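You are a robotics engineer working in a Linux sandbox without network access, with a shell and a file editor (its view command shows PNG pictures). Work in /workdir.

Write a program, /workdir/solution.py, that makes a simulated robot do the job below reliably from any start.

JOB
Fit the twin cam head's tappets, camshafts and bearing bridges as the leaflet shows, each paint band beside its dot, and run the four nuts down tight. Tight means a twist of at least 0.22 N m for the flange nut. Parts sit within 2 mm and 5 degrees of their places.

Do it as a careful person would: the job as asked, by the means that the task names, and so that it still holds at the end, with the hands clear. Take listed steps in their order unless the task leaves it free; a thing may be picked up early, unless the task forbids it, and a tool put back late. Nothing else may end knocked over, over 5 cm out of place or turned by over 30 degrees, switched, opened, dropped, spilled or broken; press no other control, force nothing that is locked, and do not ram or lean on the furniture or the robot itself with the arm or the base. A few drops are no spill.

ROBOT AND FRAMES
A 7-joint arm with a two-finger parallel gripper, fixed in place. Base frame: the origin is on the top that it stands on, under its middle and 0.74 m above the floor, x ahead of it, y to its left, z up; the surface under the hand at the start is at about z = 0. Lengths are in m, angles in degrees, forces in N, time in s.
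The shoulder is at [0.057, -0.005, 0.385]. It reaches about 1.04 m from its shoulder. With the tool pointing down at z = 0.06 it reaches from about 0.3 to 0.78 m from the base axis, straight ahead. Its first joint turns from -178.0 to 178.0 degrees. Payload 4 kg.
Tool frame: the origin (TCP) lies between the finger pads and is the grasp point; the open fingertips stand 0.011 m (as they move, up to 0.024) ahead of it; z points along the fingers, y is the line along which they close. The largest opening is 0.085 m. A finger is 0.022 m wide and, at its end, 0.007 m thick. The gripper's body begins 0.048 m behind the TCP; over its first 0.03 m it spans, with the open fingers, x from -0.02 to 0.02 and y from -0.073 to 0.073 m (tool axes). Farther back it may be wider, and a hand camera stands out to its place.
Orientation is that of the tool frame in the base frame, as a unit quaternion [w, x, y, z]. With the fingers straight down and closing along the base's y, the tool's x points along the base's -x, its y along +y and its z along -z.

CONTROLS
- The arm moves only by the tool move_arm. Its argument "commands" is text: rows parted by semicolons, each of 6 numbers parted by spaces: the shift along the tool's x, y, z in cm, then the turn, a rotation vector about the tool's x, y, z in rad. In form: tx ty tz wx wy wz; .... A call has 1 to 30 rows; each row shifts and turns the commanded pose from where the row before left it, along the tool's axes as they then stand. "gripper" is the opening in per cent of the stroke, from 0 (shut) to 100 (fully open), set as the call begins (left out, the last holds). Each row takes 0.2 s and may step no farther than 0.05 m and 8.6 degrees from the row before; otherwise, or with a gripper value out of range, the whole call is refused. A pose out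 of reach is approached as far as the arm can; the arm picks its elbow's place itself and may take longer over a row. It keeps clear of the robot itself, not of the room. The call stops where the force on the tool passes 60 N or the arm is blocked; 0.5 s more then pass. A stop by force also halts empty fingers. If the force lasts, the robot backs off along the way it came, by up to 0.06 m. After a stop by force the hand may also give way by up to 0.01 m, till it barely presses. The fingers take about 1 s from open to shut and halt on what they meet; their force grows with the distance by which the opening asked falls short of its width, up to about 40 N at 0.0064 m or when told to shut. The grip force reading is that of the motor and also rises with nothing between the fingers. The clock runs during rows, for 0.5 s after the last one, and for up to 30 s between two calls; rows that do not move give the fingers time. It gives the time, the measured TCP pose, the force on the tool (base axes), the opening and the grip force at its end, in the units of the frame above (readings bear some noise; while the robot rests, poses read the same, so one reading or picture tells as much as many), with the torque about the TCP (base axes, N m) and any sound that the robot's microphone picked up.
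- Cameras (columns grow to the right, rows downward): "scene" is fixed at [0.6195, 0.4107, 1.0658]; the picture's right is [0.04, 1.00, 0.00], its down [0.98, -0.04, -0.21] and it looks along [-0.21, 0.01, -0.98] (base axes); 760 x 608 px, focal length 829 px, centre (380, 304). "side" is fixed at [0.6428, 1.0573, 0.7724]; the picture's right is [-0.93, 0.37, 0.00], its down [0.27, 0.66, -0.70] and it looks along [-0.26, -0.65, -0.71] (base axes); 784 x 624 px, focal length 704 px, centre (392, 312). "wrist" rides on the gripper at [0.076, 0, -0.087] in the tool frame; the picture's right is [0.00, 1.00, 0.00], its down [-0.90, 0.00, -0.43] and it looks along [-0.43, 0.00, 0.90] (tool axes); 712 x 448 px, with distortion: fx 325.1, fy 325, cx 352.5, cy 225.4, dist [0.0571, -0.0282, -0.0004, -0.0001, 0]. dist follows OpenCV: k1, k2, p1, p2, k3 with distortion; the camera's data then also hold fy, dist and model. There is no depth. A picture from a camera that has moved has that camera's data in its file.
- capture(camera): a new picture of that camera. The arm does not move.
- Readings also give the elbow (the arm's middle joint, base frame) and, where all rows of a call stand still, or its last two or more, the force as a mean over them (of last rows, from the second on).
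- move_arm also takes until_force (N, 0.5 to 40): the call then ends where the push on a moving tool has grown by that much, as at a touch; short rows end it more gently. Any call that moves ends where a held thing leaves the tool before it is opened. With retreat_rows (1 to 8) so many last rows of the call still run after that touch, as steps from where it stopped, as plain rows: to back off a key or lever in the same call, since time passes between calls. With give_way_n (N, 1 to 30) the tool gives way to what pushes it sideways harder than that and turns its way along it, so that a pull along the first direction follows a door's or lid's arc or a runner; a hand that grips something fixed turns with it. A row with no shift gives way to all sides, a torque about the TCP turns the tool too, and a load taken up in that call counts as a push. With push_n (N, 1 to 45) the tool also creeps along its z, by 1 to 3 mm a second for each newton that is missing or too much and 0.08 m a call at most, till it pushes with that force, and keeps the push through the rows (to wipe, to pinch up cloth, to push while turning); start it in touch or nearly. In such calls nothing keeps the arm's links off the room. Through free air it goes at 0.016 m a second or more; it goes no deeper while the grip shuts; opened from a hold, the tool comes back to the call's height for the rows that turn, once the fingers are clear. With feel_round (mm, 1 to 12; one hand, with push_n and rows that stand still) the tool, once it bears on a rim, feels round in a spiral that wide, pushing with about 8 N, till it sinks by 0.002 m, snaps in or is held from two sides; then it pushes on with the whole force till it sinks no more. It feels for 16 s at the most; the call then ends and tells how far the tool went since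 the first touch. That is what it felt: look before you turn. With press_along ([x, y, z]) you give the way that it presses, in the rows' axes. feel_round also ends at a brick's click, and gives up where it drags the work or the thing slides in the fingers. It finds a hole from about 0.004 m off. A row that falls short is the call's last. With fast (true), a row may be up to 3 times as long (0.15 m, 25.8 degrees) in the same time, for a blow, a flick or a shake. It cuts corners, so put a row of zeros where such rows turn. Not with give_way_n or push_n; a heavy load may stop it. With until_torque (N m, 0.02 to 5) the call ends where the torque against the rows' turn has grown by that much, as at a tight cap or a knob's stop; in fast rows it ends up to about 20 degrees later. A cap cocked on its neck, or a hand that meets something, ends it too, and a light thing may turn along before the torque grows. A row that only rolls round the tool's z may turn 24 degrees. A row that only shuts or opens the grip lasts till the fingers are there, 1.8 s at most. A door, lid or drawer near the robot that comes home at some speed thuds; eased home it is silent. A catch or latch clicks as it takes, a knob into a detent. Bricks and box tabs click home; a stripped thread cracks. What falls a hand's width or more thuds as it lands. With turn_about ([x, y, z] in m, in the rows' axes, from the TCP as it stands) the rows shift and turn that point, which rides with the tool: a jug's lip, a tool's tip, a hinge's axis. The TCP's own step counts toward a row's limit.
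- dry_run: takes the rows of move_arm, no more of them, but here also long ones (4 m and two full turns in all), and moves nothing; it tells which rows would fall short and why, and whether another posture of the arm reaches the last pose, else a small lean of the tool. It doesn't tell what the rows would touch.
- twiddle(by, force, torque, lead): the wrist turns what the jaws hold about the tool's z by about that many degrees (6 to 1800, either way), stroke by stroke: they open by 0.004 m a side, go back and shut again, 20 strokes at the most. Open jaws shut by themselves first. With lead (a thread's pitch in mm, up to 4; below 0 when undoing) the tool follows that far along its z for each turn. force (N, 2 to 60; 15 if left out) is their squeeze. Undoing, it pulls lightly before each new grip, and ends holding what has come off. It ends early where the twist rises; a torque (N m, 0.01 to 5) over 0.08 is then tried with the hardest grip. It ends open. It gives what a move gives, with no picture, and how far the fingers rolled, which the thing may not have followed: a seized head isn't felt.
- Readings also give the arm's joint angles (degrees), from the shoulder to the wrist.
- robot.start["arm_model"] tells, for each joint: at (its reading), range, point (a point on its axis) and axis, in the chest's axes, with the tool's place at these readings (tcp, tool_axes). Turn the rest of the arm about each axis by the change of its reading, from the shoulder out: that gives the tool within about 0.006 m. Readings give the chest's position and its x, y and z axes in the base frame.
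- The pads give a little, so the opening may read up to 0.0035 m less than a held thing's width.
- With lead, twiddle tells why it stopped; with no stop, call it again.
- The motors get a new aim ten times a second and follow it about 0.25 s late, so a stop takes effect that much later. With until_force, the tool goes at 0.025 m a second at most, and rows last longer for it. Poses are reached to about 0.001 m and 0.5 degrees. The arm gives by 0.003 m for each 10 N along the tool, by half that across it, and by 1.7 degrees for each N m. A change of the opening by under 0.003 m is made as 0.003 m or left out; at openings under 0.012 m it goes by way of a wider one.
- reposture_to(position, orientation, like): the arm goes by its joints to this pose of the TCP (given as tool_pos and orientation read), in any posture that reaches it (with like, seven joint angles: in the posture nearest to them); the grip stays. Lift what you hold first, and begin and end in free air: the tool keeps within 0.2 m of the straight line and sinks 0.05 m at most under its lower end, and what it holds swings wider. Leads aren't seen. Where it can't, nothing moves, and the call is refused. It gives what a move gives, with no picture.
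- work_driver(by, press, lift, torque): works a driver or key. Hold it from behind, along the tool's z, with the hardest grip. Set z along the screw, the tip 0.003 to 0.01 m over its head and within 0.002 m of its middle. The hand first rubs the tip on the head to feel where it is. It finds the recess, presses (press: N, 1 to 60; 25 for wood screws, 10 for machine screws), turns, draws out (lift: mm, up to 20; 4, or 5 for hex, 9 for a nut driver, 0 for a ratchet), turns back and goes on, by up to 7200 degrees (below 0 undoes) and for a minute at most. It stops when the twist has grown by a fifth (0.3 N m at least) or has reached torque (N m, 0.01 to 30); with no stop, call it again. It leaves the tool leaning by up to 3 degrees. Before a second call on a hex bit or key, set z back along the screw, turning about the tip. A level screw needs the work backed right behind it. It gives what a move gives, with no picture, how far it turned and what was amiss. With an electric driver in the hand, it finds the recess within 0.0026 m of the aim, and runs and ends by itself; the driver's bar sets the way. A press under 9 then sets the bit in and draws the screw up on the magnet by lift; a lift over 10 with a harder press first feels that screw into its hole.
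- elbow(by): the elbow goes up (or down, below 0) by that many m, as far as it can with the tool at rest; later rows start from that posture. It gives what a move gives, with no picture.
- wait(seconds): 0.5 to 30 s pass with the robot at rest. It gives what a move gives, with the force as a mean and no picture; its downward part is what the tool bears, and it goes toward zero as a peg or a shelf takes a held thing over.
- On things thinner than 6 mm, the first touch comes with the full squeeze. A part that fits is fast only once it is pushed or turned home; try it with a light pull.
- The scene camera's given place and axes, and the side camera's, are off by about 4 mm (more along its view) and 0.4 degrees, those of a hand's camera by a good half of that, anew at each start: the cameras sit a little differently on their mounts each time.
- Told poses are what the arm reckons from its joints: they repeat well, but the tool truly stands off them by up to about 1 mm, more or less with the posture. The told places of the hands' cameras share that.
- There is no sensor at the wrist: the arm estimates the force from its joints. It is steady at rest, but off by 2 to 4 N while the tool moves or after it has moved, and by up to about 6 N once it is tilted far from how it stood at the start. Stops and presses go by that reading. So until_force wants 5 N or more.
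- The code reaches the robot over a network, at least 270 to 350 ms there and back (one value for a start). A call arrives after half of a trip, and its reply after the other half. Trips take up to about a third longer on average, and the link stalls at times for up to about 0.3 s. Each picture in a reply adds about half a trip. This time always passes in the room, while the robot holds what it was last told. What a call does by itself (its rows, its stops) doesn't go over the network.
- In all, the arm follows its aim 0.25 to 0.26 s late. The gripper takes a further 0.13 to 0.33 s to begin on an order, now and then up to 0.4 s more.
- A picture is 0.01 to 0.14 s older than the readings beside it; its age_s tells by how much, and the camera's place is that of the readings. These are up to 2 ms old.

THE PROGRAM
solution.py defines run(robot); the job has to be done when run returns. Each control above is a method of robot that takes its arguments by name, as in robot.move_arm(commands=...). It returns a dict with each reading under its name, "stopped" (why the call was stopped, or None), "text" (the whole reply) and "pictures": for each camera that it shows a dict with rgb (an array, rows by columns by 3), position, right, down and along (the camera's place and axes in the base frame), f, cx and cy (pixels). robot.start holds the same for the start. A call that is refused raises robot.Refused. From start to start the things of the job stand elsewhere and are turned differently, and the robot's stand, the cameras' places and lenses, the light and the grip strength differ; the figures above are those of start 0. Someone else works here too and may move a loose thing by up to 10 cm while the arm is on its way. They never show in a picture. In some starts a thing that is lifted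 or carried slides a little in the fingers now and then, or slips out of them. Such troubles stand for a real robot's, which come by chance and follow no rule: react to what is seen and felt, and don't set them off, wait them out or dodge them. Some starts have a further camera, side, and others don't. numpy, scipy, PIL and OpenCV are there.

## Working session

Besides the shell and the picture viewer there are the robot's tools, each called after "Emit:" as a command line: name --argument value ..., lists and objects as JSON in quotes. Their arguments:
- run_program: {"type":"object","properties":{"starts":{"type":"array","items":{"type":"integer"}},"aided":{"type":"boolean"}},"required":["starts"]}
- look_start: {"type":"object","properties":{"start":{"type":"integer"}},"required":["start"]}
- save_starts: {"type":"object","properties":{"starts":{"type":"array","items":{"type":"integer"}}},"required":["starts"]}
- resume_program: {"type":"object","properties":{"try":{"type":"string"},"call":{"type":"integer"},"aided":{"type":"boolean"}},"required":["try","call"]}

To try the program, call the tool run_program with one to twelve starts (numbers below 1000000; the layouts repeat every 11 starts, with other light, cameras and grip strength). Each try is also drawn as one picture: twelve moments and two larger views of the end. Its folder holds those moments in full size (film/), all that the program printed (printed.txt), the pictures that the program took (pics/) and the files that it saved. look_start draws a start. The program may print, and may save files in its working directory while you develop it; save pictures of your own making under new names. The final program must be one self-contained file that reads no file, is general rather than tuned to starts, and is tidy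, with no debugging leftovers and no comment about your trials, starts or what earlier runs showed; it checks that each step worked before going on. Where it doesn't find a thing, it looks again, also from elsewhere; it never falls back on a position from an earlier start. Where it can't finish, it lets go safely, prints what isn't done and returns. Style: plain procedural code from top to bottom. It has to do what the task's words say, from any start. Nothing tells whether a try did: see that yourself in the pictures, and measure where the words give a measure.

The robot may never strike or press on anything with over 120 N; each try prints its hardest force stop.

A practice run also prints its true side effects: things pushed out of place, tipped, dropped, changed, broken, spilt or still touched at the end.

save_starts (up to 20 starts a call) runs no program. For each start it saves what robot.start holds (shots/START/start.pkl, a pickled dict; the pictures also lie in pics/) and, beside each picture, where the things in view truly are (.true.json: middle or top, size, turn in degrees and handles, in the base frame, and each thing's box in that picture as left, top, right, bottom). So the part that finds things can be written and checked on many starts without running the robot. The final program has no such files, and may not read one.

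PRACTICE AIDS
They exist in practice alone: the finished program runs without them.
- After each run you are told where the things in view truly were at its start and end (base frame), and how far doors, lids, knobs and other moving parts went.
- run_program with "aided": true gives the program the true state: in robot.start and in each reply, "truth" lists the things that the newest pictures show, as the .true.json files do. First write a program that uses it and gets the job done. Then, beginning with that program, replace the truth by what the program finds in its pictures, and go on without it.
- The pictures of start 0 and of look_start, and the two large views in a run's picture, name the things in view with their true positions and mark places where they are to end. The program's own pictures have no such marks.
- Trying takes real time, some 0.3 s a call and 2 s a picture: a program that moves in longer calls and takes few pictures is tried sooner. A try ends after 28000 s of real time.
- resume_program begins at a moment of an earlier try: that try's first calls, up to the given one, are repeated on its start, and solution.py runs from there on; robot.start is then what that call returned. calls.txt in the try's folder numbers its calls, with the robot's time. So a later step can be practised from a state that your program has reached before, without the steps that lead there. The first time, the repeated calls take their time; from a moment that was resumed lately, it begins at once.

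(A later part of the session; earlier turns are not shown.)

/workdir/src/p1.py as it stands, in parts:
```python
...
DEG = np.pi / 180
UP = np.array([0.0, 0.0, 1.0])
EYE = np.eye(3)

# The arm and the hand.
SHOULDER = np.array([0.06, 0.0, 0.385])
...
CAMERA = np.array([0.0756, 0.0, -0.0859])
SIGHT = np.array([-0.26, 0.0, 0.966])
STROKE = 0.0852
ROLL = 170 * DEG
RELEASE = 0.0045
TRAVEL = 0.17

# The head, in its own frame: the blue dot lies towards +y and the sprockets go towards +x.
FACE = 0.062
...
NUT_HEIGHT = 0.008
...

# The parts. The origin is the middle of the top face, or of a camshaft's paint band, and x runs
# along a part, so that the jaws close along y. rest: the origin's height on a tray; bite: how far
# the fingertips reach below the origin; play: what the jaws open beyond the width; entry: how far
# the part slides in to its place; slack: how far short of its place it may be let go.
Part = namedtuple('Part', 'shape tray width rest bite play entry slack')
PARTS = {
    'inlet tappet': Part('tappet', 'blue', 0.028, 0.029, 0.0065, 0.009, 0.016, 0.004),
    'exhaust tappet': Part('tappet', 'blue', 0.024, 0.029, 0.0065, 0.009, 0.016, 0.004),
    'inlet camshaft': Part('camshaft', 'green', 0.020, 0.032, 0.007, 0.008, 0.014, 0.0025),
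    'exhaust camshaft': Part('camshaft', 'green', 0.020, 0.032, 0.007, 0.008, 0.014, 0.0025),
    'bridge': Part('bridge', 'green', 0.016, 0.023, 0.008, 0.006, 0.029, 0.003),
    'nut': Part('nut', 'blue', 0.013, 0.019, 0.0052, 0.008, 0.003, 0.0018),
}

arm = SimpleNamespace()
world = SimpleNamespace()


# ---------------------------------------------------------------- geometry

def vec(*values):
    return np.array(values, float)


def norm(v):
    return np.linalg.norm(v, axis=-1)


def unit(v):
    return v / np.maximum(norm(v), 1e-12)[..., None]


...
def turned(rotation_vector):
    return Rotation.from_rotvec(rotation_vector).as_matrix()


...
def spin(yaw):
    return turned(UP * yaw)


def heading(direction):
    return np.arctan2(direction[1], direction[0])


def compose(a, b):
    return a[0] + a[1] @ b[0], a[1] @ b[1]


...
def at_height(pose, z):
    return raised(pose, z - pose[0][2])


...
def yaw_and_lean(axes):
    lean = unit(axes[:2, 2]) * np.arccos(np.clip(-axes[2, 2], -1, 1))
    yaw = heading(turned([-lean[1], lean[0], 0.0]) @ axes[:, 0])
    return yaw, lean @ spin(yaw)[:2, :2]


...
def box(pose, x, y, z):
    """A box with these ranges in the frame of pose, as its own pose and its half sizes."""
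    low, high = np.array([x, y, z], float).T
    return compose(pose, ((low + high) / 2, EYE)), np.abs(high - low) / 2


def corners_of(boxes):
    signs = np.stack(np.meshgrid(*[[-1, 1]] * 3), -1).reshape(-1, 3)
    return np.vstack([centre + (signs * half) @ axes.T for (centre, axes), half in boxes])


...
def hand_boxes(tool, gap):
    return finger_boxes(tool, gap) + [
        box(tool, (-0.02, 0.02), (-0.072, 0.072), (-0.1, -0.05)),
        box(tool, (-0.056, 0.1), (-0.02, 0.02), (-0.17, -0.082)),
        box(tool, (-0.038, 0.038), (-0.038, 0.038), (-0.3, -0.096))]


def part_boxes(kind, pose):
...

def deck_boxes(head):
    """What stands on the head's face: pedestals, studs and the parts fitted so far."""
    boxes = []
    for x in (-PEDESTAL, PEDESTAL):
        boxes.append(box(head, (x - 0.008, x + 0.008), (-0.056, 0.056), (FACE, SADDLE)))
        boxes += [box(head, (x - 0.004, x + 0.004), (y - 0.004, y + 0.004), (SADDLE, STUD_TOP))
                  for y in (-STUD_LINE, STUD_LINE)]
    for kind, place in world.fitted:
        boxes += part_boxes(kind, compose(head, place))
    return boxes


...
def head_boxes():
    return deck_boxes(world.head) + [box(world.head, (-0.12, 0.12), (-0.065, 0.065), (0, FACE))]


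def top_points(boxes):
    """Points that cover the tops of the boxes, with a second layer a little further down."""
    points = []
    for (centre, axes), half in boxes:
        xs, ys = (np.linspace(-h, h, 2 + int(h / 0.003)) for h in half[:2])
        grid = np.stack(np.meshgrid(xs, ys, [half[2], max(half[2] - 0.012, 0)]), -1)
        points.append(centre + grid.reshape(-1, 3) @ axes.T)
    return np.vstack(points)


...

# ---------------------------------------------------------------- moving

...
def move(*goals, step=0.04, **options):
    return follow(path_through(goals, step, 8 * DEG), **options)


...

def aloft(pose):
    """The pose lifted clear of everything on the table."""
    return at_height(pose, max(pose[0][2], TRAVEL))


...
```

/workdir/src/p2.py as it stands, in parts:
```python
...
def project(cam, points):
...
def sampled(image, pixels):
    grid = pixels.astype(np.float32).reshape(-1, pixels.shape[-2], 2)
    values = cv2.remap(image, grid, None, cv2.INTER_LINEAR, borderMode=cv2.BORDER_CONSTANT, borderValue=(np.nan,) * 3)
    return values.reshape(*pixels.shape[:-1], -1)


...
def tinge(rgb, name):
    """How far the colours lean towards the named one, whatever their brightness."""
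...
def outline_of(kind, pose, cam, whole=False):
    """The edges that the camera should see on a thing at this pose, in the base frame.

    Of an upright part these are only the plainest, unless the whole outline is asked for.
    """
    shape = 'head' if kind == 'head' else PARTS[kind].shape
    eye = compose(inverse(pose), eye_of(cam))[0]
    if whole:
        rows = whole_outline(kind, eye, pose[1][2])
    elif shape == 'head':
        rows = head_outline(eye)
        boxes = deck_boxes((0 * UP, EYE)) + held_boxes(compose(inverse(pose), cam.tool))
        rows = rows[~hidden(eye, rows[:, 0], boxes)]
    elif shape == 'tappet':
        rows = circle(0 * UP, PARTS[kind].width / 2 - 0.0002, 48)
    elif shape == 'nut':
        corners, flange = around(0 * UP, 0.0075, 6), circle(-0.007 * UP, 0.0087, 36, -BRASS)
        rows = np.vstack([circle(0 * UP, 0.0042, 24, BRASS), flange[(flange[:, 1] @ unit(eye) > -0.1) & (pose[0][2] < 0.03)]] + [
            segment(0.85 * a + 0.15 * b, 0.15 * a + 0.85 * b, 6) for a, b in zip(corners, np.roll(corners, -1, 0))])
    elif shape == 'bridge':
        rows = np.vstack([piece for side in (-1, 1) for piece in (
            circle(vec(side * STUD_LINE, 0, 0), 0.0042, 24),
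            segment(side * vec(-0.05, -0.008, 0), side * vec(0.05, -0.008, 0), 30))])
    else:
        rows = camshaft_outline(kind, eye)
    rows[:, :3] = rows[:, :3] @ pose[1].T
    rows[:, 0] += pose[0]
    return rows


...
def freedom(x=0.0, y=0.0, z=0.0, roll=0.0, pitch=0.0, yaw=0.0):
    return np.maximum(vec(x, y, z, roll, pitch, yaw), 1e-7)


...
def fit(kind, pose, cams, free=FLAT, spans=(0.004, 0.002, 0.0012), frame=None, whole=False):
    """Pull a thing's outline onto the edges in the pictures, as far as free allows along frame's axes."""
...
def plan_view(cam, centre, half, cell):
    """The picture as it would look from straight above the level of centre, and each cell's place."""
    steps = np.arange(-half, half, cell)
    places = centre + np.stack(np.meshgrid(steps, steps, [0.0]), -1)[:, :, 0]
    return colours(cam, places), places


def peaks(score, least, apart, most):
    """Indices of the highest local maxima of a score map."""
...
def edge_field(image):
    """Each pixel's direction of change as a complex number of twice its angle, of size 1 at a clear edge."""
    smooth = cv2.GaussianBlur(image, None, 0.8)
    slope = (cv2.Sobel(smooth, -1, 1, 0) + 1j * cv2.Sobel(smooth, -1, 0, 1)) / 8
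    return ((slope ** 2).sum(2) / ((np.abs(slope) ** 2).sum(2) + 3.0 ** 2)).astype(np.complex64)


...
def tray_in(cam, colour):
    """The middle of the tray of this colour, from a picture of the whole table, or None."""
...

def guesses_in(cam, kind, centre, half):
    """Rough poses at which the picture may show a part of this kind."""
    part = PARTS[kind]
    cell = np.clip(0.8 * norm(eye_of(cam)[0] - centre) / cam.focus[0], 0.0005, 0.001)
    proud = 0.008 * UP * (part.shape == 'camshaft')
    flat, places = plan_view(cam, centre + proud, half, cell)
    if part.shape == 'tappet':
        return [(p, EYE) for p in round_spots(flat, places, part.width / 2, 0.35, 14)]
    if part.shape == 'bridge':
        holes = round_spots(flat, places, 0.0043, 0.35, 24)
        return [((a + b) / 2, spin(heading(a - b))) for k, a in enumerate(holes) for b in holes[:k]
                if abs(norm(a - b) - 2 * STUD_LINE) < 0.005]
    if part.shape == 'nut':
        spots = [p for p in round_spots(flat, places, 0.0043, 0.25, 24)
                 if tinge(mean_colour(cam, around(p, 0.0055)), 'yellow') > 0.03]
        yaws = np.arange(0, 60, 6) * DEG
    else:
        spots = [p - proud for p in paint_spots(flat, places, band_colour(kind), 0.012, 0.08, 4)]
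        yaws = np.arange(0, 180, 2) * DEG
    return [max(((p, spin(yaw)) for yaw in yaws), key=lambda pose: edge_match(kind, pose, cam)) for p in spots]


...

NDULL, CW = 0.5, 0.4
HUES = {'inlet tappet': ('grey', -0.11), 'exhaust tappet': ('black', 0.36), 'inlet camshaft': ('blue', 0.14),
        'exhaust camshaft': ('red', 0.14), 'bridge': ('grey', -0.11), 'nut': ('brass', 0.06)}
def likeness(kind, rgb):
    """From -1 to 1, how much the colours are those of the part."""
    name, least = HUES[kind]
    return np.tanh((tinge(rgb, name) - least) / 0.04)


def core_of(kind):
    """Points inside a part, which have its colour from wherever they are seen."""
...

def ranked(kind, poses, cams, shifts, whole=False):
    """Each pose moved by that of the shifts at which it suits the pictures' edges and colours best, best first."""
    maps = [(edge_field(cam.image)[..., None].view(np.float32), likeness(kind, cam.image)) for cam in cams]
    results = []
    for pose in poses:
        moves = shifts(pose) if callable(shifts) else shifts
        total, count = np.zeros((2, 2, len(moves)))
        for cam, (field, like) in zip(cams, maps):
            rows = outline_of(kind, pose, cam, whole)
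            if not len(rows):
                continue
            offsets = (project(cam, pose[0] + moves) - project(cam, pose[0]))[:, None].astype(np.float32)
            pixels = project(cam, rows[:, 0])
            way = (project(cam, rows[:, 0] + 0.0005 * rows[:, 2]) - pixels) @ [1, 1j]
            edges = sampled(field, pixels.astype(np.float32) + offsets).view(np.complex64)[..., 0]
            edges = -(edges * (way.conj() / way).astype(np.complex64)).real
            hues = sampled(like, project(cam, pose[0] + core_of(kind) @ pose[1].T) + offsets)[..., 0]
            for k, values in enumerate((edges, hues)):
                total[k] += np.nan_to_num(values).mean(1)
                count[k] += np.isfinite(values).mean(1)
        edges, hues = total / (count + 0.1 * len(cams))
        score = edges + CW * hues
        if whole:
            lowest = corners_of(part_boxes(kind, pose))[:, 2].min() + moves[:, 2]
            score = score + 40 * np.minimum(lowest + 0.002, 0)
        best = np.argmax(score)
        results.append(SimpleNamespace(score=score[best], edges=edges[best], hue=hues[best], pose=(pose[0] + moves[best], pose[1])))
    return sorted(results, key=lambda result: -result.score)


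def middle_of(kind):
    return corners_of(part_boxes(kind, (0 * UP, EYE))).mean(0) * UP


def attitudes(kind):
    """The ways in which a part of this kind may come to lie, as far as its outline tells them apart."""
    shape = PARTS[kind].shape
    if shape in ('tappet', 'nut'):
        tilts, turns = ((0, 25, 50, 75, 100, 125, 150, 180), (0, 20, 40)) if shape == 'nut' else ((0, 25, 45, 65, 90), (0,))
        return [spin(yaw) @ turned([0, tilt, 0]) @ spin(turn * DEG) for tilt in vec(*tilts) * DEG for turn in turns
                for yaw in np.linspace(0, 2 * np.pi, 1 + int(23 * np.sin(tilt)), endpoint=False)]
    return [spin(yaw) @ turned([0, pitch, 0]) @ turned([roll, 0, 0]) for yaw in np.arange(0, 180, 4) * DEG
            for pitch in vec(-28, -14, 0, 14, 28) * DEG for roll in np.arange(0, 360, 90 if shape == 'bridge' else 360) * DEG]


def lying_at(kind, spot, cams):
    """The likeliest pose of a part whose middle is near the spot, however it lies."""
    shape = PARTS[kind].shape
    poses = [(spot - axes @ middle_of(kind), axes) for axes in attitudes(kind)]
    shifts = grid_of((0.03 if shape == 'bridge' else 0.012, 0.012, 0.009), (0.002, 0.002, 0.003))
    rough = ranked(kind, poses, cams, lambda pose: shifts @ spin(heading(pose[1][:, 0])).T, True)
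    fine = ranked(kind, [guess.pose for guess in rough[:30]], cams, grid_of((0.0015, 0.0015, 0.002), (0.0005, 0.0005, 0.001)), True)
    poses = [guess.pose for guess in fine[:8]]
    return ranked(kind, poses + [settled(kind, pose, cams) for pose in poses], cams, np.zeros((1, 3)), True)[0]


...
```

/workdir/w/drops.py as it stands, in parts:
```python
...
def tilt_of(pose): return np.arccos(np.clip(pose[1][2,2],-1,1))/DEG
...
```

```bash
cd /workdir && cp -r src w/src_v20 && python3 - <<'E'
import re
p=open('src/p1.py').read()
a=p.index("# The parts. The origin"); b=p.index("arm = SimpleNamespace()")
p=p[:a]+'''# The parts. The origin is the middle of the top face, or of a camshaft's paint band, and x runs
# along a part, so that the jaws close along y. rest: the origin's height on a tray; bite: how far
# the fingertips reach below the origin; play: what the jaws open beyond the width; entry: how far
# the part slides in to its place; short: how much of that it does by its own weight, since the
# fingers are in the way; slack: how much sooner yet it may be let go.
Part = namedtuple('Part', 'shape tray width height rest bite play entry short slack')
PARTS = {
    'inlet tappet': Part('tappet', 'blue', 0.028, 0.024, 0.029, 0.017, 0.009, 0.016, 0.010, 0.002),
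    'exhaust tappet': Part('tappet', 'blue', 0.024, 0.024, 0.029, 0.017, 0.009, 0.016, 0.010, 0.002),
    'inlet camshaft': Part('camshaft', 'green', 0.020, 0.0, 0.032, 0.020, 0.008, 0.014, 0.0, 0.0025),
    'exhaust camshaft': Part('camshaft', 'green', 0.020, 0.0, 0.032, 0.020, 0.008, 0.014, 0.0, 0.0025),
    'bridge': Part('bridge', 'green', 0.016, 0.018, 0.023, 0.015, 0.006, 0.029, 0.007, 0.003),
    'nut': Part('nut', 'blue', 0.013, NUT_HEIGHT, 0.019, 0.0052, 0.008, 0.003, 0.0, 0.0018),
}
FLANGE = 0.0174
TRAY_FLOOR = 0.005
TRAY_RIM = 0.013

'''+p[b:]
p=p.replace("TRAVEL = 0.17\n","TRAVEL = 0.17\nTALLEST = 0.13\n")
p=p.replace('''def deck_boxes(head):''','''def hull_of(kind, pose):
    """A part's outermost points."""
    part = PARTS[kind]
    if part.shape == 'tappet':
        rings = [(0, part.width / 2, 24), (-part.height, part.width / 2, 24)]
    elif part.shape == 'nut':
        rings = [(0, 0.007, 24), (-0.0068, FLANGE / 2, 24), (-part.height, FLANGE / 2, 24)]
    else:
        return corners_of(part_boxes(kind, pose))
    return pose[0] + np.vstack([around(z * UP, radius, count) for z, radius, count in rings]) @ pose[1].T


def lowest_of(kind, pose):
    return hull_of(kind, pose)[:, 2].min()


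def middle_of(kind, pose):
    return pose[0] - PARTS[kind].height / 2 * pose[1][:, 2]


def deck_boxes(head):''')
a=p.index("def top_points"); b=p.index("# ---------------------------------------------------------------- moving")
p=p[:a]+'''def level_at(point):
    """The height of what a small thing at this point lies on: the head, a tray or the table."""
    for (centre, axes), half in head_boxes()[-1:] + world.pans:
        if (np.abs((point - centre) @ axes)[:2] < half[:2] - 0.003).all():
            return centre[2] + half[2]
    return 0.0


def surface_points(boxes):
    points = [np.zeros((0, 3))]
    for (centre, axes), half in boxes:
        grid = np.stack(np.meshgrid(*[np.linspace(-1, 1, 2 + int(h / 0.003)) for h in half]), -1).reshape(-1, 3)
        points.append(centre + (grid[np.abs(grid).max(1) == 1] * half) @ axes.T)
    return np.vstack(points)


def clearance(tool, gap, points):
    """The least distance between the hand and the points."""
    local = (points - tool[0]) @ tool[1]
    local = local[(np.abs(local - vec(0.02, 0, -0.13)) < vec(0.11, 0.12, 0.18)).all(1)]
    if not len(local):
        return 0.02
    return min(norm(np.maximum(np.abs(local - centre) - half, 0)).min() for (centre, _), half in hand_boxes(ORIGIN, gap))


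'''+p[b:]
p=p.replace("EYE = np.eye(3)\n","EYE = np.eye(3)\nORIGIN = np.zeros(3), EYE\n")
p=p.replace("SIGHT = np.array([-0.26, 0.0, 0.966])\n","")
a=p.index("def aloft")
p=p[:a]+'''def safe_height(axes):
    """The height from which the hand, turned this way, and what it holds are clear of everything on the table."""
    hanging = -lowest_of(world.kind, compose((0 * UP, axes), world.held)) if world.held else 0.0
    return max(TRAVEL, TALLEST + hanging) + 0.04 * (tilt_of(-axes) > 32 * DEG)


def aloft(pose):
    return at_height(pose, max(pose[0][2], safe_height(pose[1])))


def travel(goal, **options):
    """Straight up and across above everything, to the goal. Tells whether the hand got there."""
    height = max(safe_height(arm.aim[1]), safe_height(goal[1]))
    rise = [at_height(arm.aim, height)] if arm.aim[0][2] < height - 0.005 else []
    return not move(*rise, goal, **options) and norm(arm.pose[0] - goal[0]) < 0.01
'''
p=p.replace('''def compose(a, b):''','''def tilt_of(axes):
    return np.arccos(np.clip(axes[2, 2], -1, 1))


def around(centre, radius, count=16):
    angles = np.arange(count) * 2 * np.pi / count
    return centre + radius * np.c_[np.cos(angles), np.sin(angles), 0 * angles]


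def grid_of(halves, steps):
    ranges = [np.arange(-int(half / step), int(half / step) + 1) * step for half, step in zip(halves, steps)]
    return np.stack(np.meshgrid(*ranges), -1).reshape(-1, 3)


def compose(a, b):''')
p=p.replace("lean = unit(axes[:2, 2]) * np.arccos(np.clip(-axes[2, 2], -1, 1))","lean = unit(axes[:2, 2]) * tilt_of(-axes)")
open('src/p1.py','w').write(p)

p=open('src/p2.py').read()
def cut(p,name):
    m=re.search(r'^def %s\(.*?(?=^\S)(?!\))'%name,p,re.M|re.S)
    a=p.index('def %s('%name); m=re.compile(r'\n\n\n(?=\S)').search(p,a)
    return p[:a]+(p[m.end():] if m else '')
for n in ('around','grid_of','middle_of','tray_in','ranked','attitudes','lying_at','settled'): p=cut(p,n)
p=p.replace("NDULL, CW = 0.5, 0.4\n","").replace("NDULL","0.5").replace("deck_boxes((0 * UP, EYE))","deck_boxes(ORIGIN)")
p=p.replace('''def guesses_in(''','''def tray_in(flats, places, colour):
    """The floor of the tray of this colour as a box, from plan views of the table, or None."""
    cell = places[0, 1, 0] - places[0, 0, 0]
    mask = np.any([tinge(flat, colour) > (0.14 if colour == 'blue' else 0.07) for flat in flats], 0)
    mask &= norm(places - SHOULDER * [1, 1, 0]) < 0.98
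    mask = cv2.morphologyEx(mask.astype(np.uint8), cv2.MORPH_CLOSE, np.ones((9, 9), np.uint8))
    best, floor = 0.012, None
    for patch in cv2.findContours(mask, cv2.RETR_EXTERNAL, cv2.CHAIN_APPROX_SIMPLE)[0]:
        middle, sides, angle = cv2.minAreaRect(patch)
        area, (x, y) = cv2.contourArea(patch) * cell ** 2, vec(*sides) * cell / 2
        if area > best and max(x, y) < 0.165 and min(x, y) > 0.045:
            pose = vec(*places[0, 0, :2] + cell * vec(*middle), 0), spin(angle * DEG)
            best, floor = area, box(pose, (-x, x), (-y, y), (0, TRAY_FLOOR))
    return floor


def bare_in(flats, places):
    """Where plan views show the table's top, whose colour is the commonest round the head."""
    hues = np.array([flat / (flat.sum(2, keepdims=True) + 1) for flat in flats])
    samples = hues[:, norm(places - world.head[0]) < 0.2][:, ::5].reshape(-1, 3)
    samples = samples[np.isfinite(samples[:, 0])]
    table = max(samples[::10], key=lambda hue: np.sum(norm(samples - hue) < 0.03))
    return (norm(hues - table) < 0.055).any(0)


def depth_in(mask, cell):
    """How far each cell lies from the edge of the mask."""
    return cell * cv2.distanceTransform(np.pad(mask, 1).astype(np.uint8), cv2.DIST_L2, 5)[1:-1, 1:-1]


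def guesses_in(''')
p=p.rstrip('\n')+'''


def ranked(kind, poses, cams, shifts, whole=False):
    """Each pose moved by that of the shifts at which it suits the pictures' edges and colours best, best first."""
    maps = [(edge_field(cam.image)[..., None].view(np.float32), likeness(kind, cam.image)) for cam in cams]
    small, level = PARTS[kind].shape in ('tappet', 'nut'), level_at(middle_of(kind, poses[0]))
    results = []
    for pose in poses:
        moves = shifts(pose) if callable(shifts) else shifts
        total, count = np.zeros((2, 2, len(moves)))
        for cam, (field, like) in zip(cams, maps):
            rows = outline_of(kind, pose, cam, whole)
            if not len(rows):
                continue
            offsets = (project(cam, pose[0] + moves) - project(cam, pose[0]))[:, None].astype(np.float32)
            pixels = project(cam, rows[:, 0])
            way = (project(cam, rows[:, 0] + 0.0005 * rows[:, 2]) - pixels) @ [1, 1j]
            edges = sampled(field, pixels.astype(np.float32) + offsets).view(np.complex64)[..., 0]
            edges = -(edges * (way.conj() / way).astype(np.complex64)).real
            hues = sampled(like, project(cam, pose[0] + core_of(kind) @ pose[1].T) + offsets)[..., 0]
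            for k, values in enumerate((edges, hues)):
                total[k] += np.nan_to_num(values).mean(1)
                count[k] += np.isfinite(values).mean(1)
        edges, hues = total / (count + 0.1 * len(cams))
        score = edges + 0.4 * hues
        if whole:
            over = lowest_of(kind, pose) + moves[:, 2] - small * level
            score = score + 40 * np.minimum(over + 0.002, 0) - small * np.clip(12 * (over - 0.002), 0, 0.08)
        best = np.argmax(score)
        results.append(SimpleNamespace(score=score[best], edges=edges[best], hue=hues[best],
                                       pose=(pose[0] + moves[best], pose[1])))
    return sorted(results, key=lambda result: -result.score)


def attitudes(kind):
    """The ways in which a part of this kind may come to lie, as far as its outline tells them apart."""
    shape = PARTS[kind].shape
    if shape in ('tappet', 'nut'):
        tilts, turns = ((0, 25, 50, 75, 100, 125, 150, 180), (0, 20, 40)) if shape == 'nut' else ((0, 25, 45, 65, 90), (0,))
        return [spin(yaw) @ turned([0, tilt, 0]) @ spin(turn * DEG) for tilt in vec(*tilts) * DEG for turn in turns
                for yaw in np.linspace(0, 2 * np.pi, 1 + int(23 * np.sin(tilt)), endpoint=False)]
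    return [spin(yaw) @ turned([0, pitch, 0]) @ turned([roll, 0, 0]) for yaw in np.arange(0, 180, 4) * DEG
            for pitch in vec(-28, -14, 0, 14, 28) * DEG for roll in np.arange(0, 360, 90 if shape == 'bridge' else 360) * DEG]


def pulled_in(kind, pose, cams):
    """The pose at which the part's whole outline lies on the edges near it."""
    shape = PARTS[kind].shape
    free = freedom(0.005, 0.005, 0.005, 0.2 * (shape != 'camshaft'), 0.2, 0.2 * (shape != 'tappet'))
    spans = (0.002, 0.0015, 0.0012) if shape == 'nut' else (0.004, 0.003, 0.002, 0.002, 0.0015, 0.0012)
    return fit(kind, pose, cams, free, spans, whole=True).pose


def lying_at(kind, spot, cams, turns, reach=0.012):
    """The likeliest pose of a part whose middle is near the spot, with one of these turns or nearly."""
    poses = [(spot - middle_of(kind, (0 * UP, axes)), axes) for axes in turns]
    shifts = grid_of((max(reach, 0.03 * (kind == 'bridge')), reach, 0.009), (0.002, 0.002, 0.003))
    rough = ranked(kind, poses, cams, lambda pose: shifts @ spin(heading(pose[1][:, 0])).T, True)
    shifts = grid_of((0.0015, 0.0015, 0.002), (0.0005, 0.0005, 0.001))
    poses = [guess.pose for guess in ranked(kind, [guess.pose for guess in rough[:30]], cams, shifts, True)[:8]]
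    return ranked(kind, poses + [pulled_in(kind, pose, cams) for pose in poses], cams, np.zeros((1, 3)), True)[0]


def patches_of(kind, cams, centre, heights):
    """Places round centre, at these heights, at which all the pictures show a patch of the part's colour."""
    size = 2.0 if kind == 'nut' else 3.0
    found = []
    for z in heights:
        views = [plan_view(cam, vec(*centre[:2], z), 0.26, 0.002) for cam in cams]
        likes = np.array([likeness(kind, flat) for flat, _ in views])
        like = np.nansum(likes + 1, 0) / (2 * np.isfinite(likes).sum(0) + 0.1)
        score = cv2.GaussianBlur(like, None, size) - 0.8 * cv2.GaussianBlur(like, None, 4 * size)
        found += [(score[index], views[0][1][index]) for index in peaks(score, 0.2, 6, 60)]
    return sorted(found, key=lambda patch: -patch[0])
'''
open('src/p2.py','w').write(p)
E
grep -n "^def \|^[A-Z]" src/p2.py | sed -n 1,200p | awk -F: '{printf "%s ", $2}' | cut -c1-3000
```

```text
def told_pose(picture) def camera_of(picture, on_hand) def snapshot(name='wrist') def eye_of(cam) def project(cam, points) def masked(cam, boxes, margin=0.001) def without(cam, boxes) def sampled(image, pixels) def colours(cam, points) def tinge(rgb, name) def mean_colour(cam, points) ANY, LIGHTER, BRASS = vec(0, 0, 0), vec(0.58, 0.58, 0.58), vec(0.85, 0.2, -0.5) LESS = {'blue' def contour(points, normals, tangents, step=ANY) def circle(centre, radius, count, step=ANY) def segment(a, b, count, step=ANY) def band_colour(kind) def is_fitted(x, y) def head_outline(eye) def camshaft_outline(kind, eye) def hidden(eye, points, boxes) def stands_out(view, points, face) def creases(view, points, tangents, *faces) def straight(view, a, b, *faces) def rim(view, centre, radius, face, outer=1) def drum(view, radius, top, bottom) def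 bridge_edges(view) def nut_edges(view) def lobe_edges(view) def whole_outline(kind, eye, up) def outline_of(kind, pose, cam, whole=False) def find_edges(cam, rows, span) def robust_solve(matrix, misses, limit, prior, offset) def freedom(x=0.0, y=0.0, z=0.0, roll=0.0, pitch=0.0, yaw=0.0) FLAT = freedom(x=0.01, y=0.01, yaw=0.1) def fit(kind, pose, cams, free=FLAT, spans=(0.004, 0.002, 0.0012), frame=None, whole=False) def calibrate(head, cams) def plan_view(cam, centre, half, cell) def peaks(score, least, apart, most) def paint_spots(flat, places, colour, radius, least, most=10) def edge_field(image) def round_spots(flat, places, radius, least, most) def edge_match(kind, pose, cam, width=0.0009) def head_in(cam, centre, half) def tray_in(flats, places, colour) def bare_in(flats, places) def depth_in(mask, cell) def guesses_in(cam, kind, centre, half) def looks_like(kind, pose, cam) def convincing(thing, cam) def sprocket_first(pose, cam) def parts_in(cam, kind, centre, half) def driver_in(cam, centre, half) HUES = {'inlet tappet' def likeness(kind, rgb) def core_of(kind) def ranked(kind, poses, cams, shifts, whole=False) def attitudes(kind) def pulled_in(kind, pose, cams) def lying_at(kind, spot, cams, turns, reach=0.012) def patches_of(kind, cams, centre, heights) 
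```

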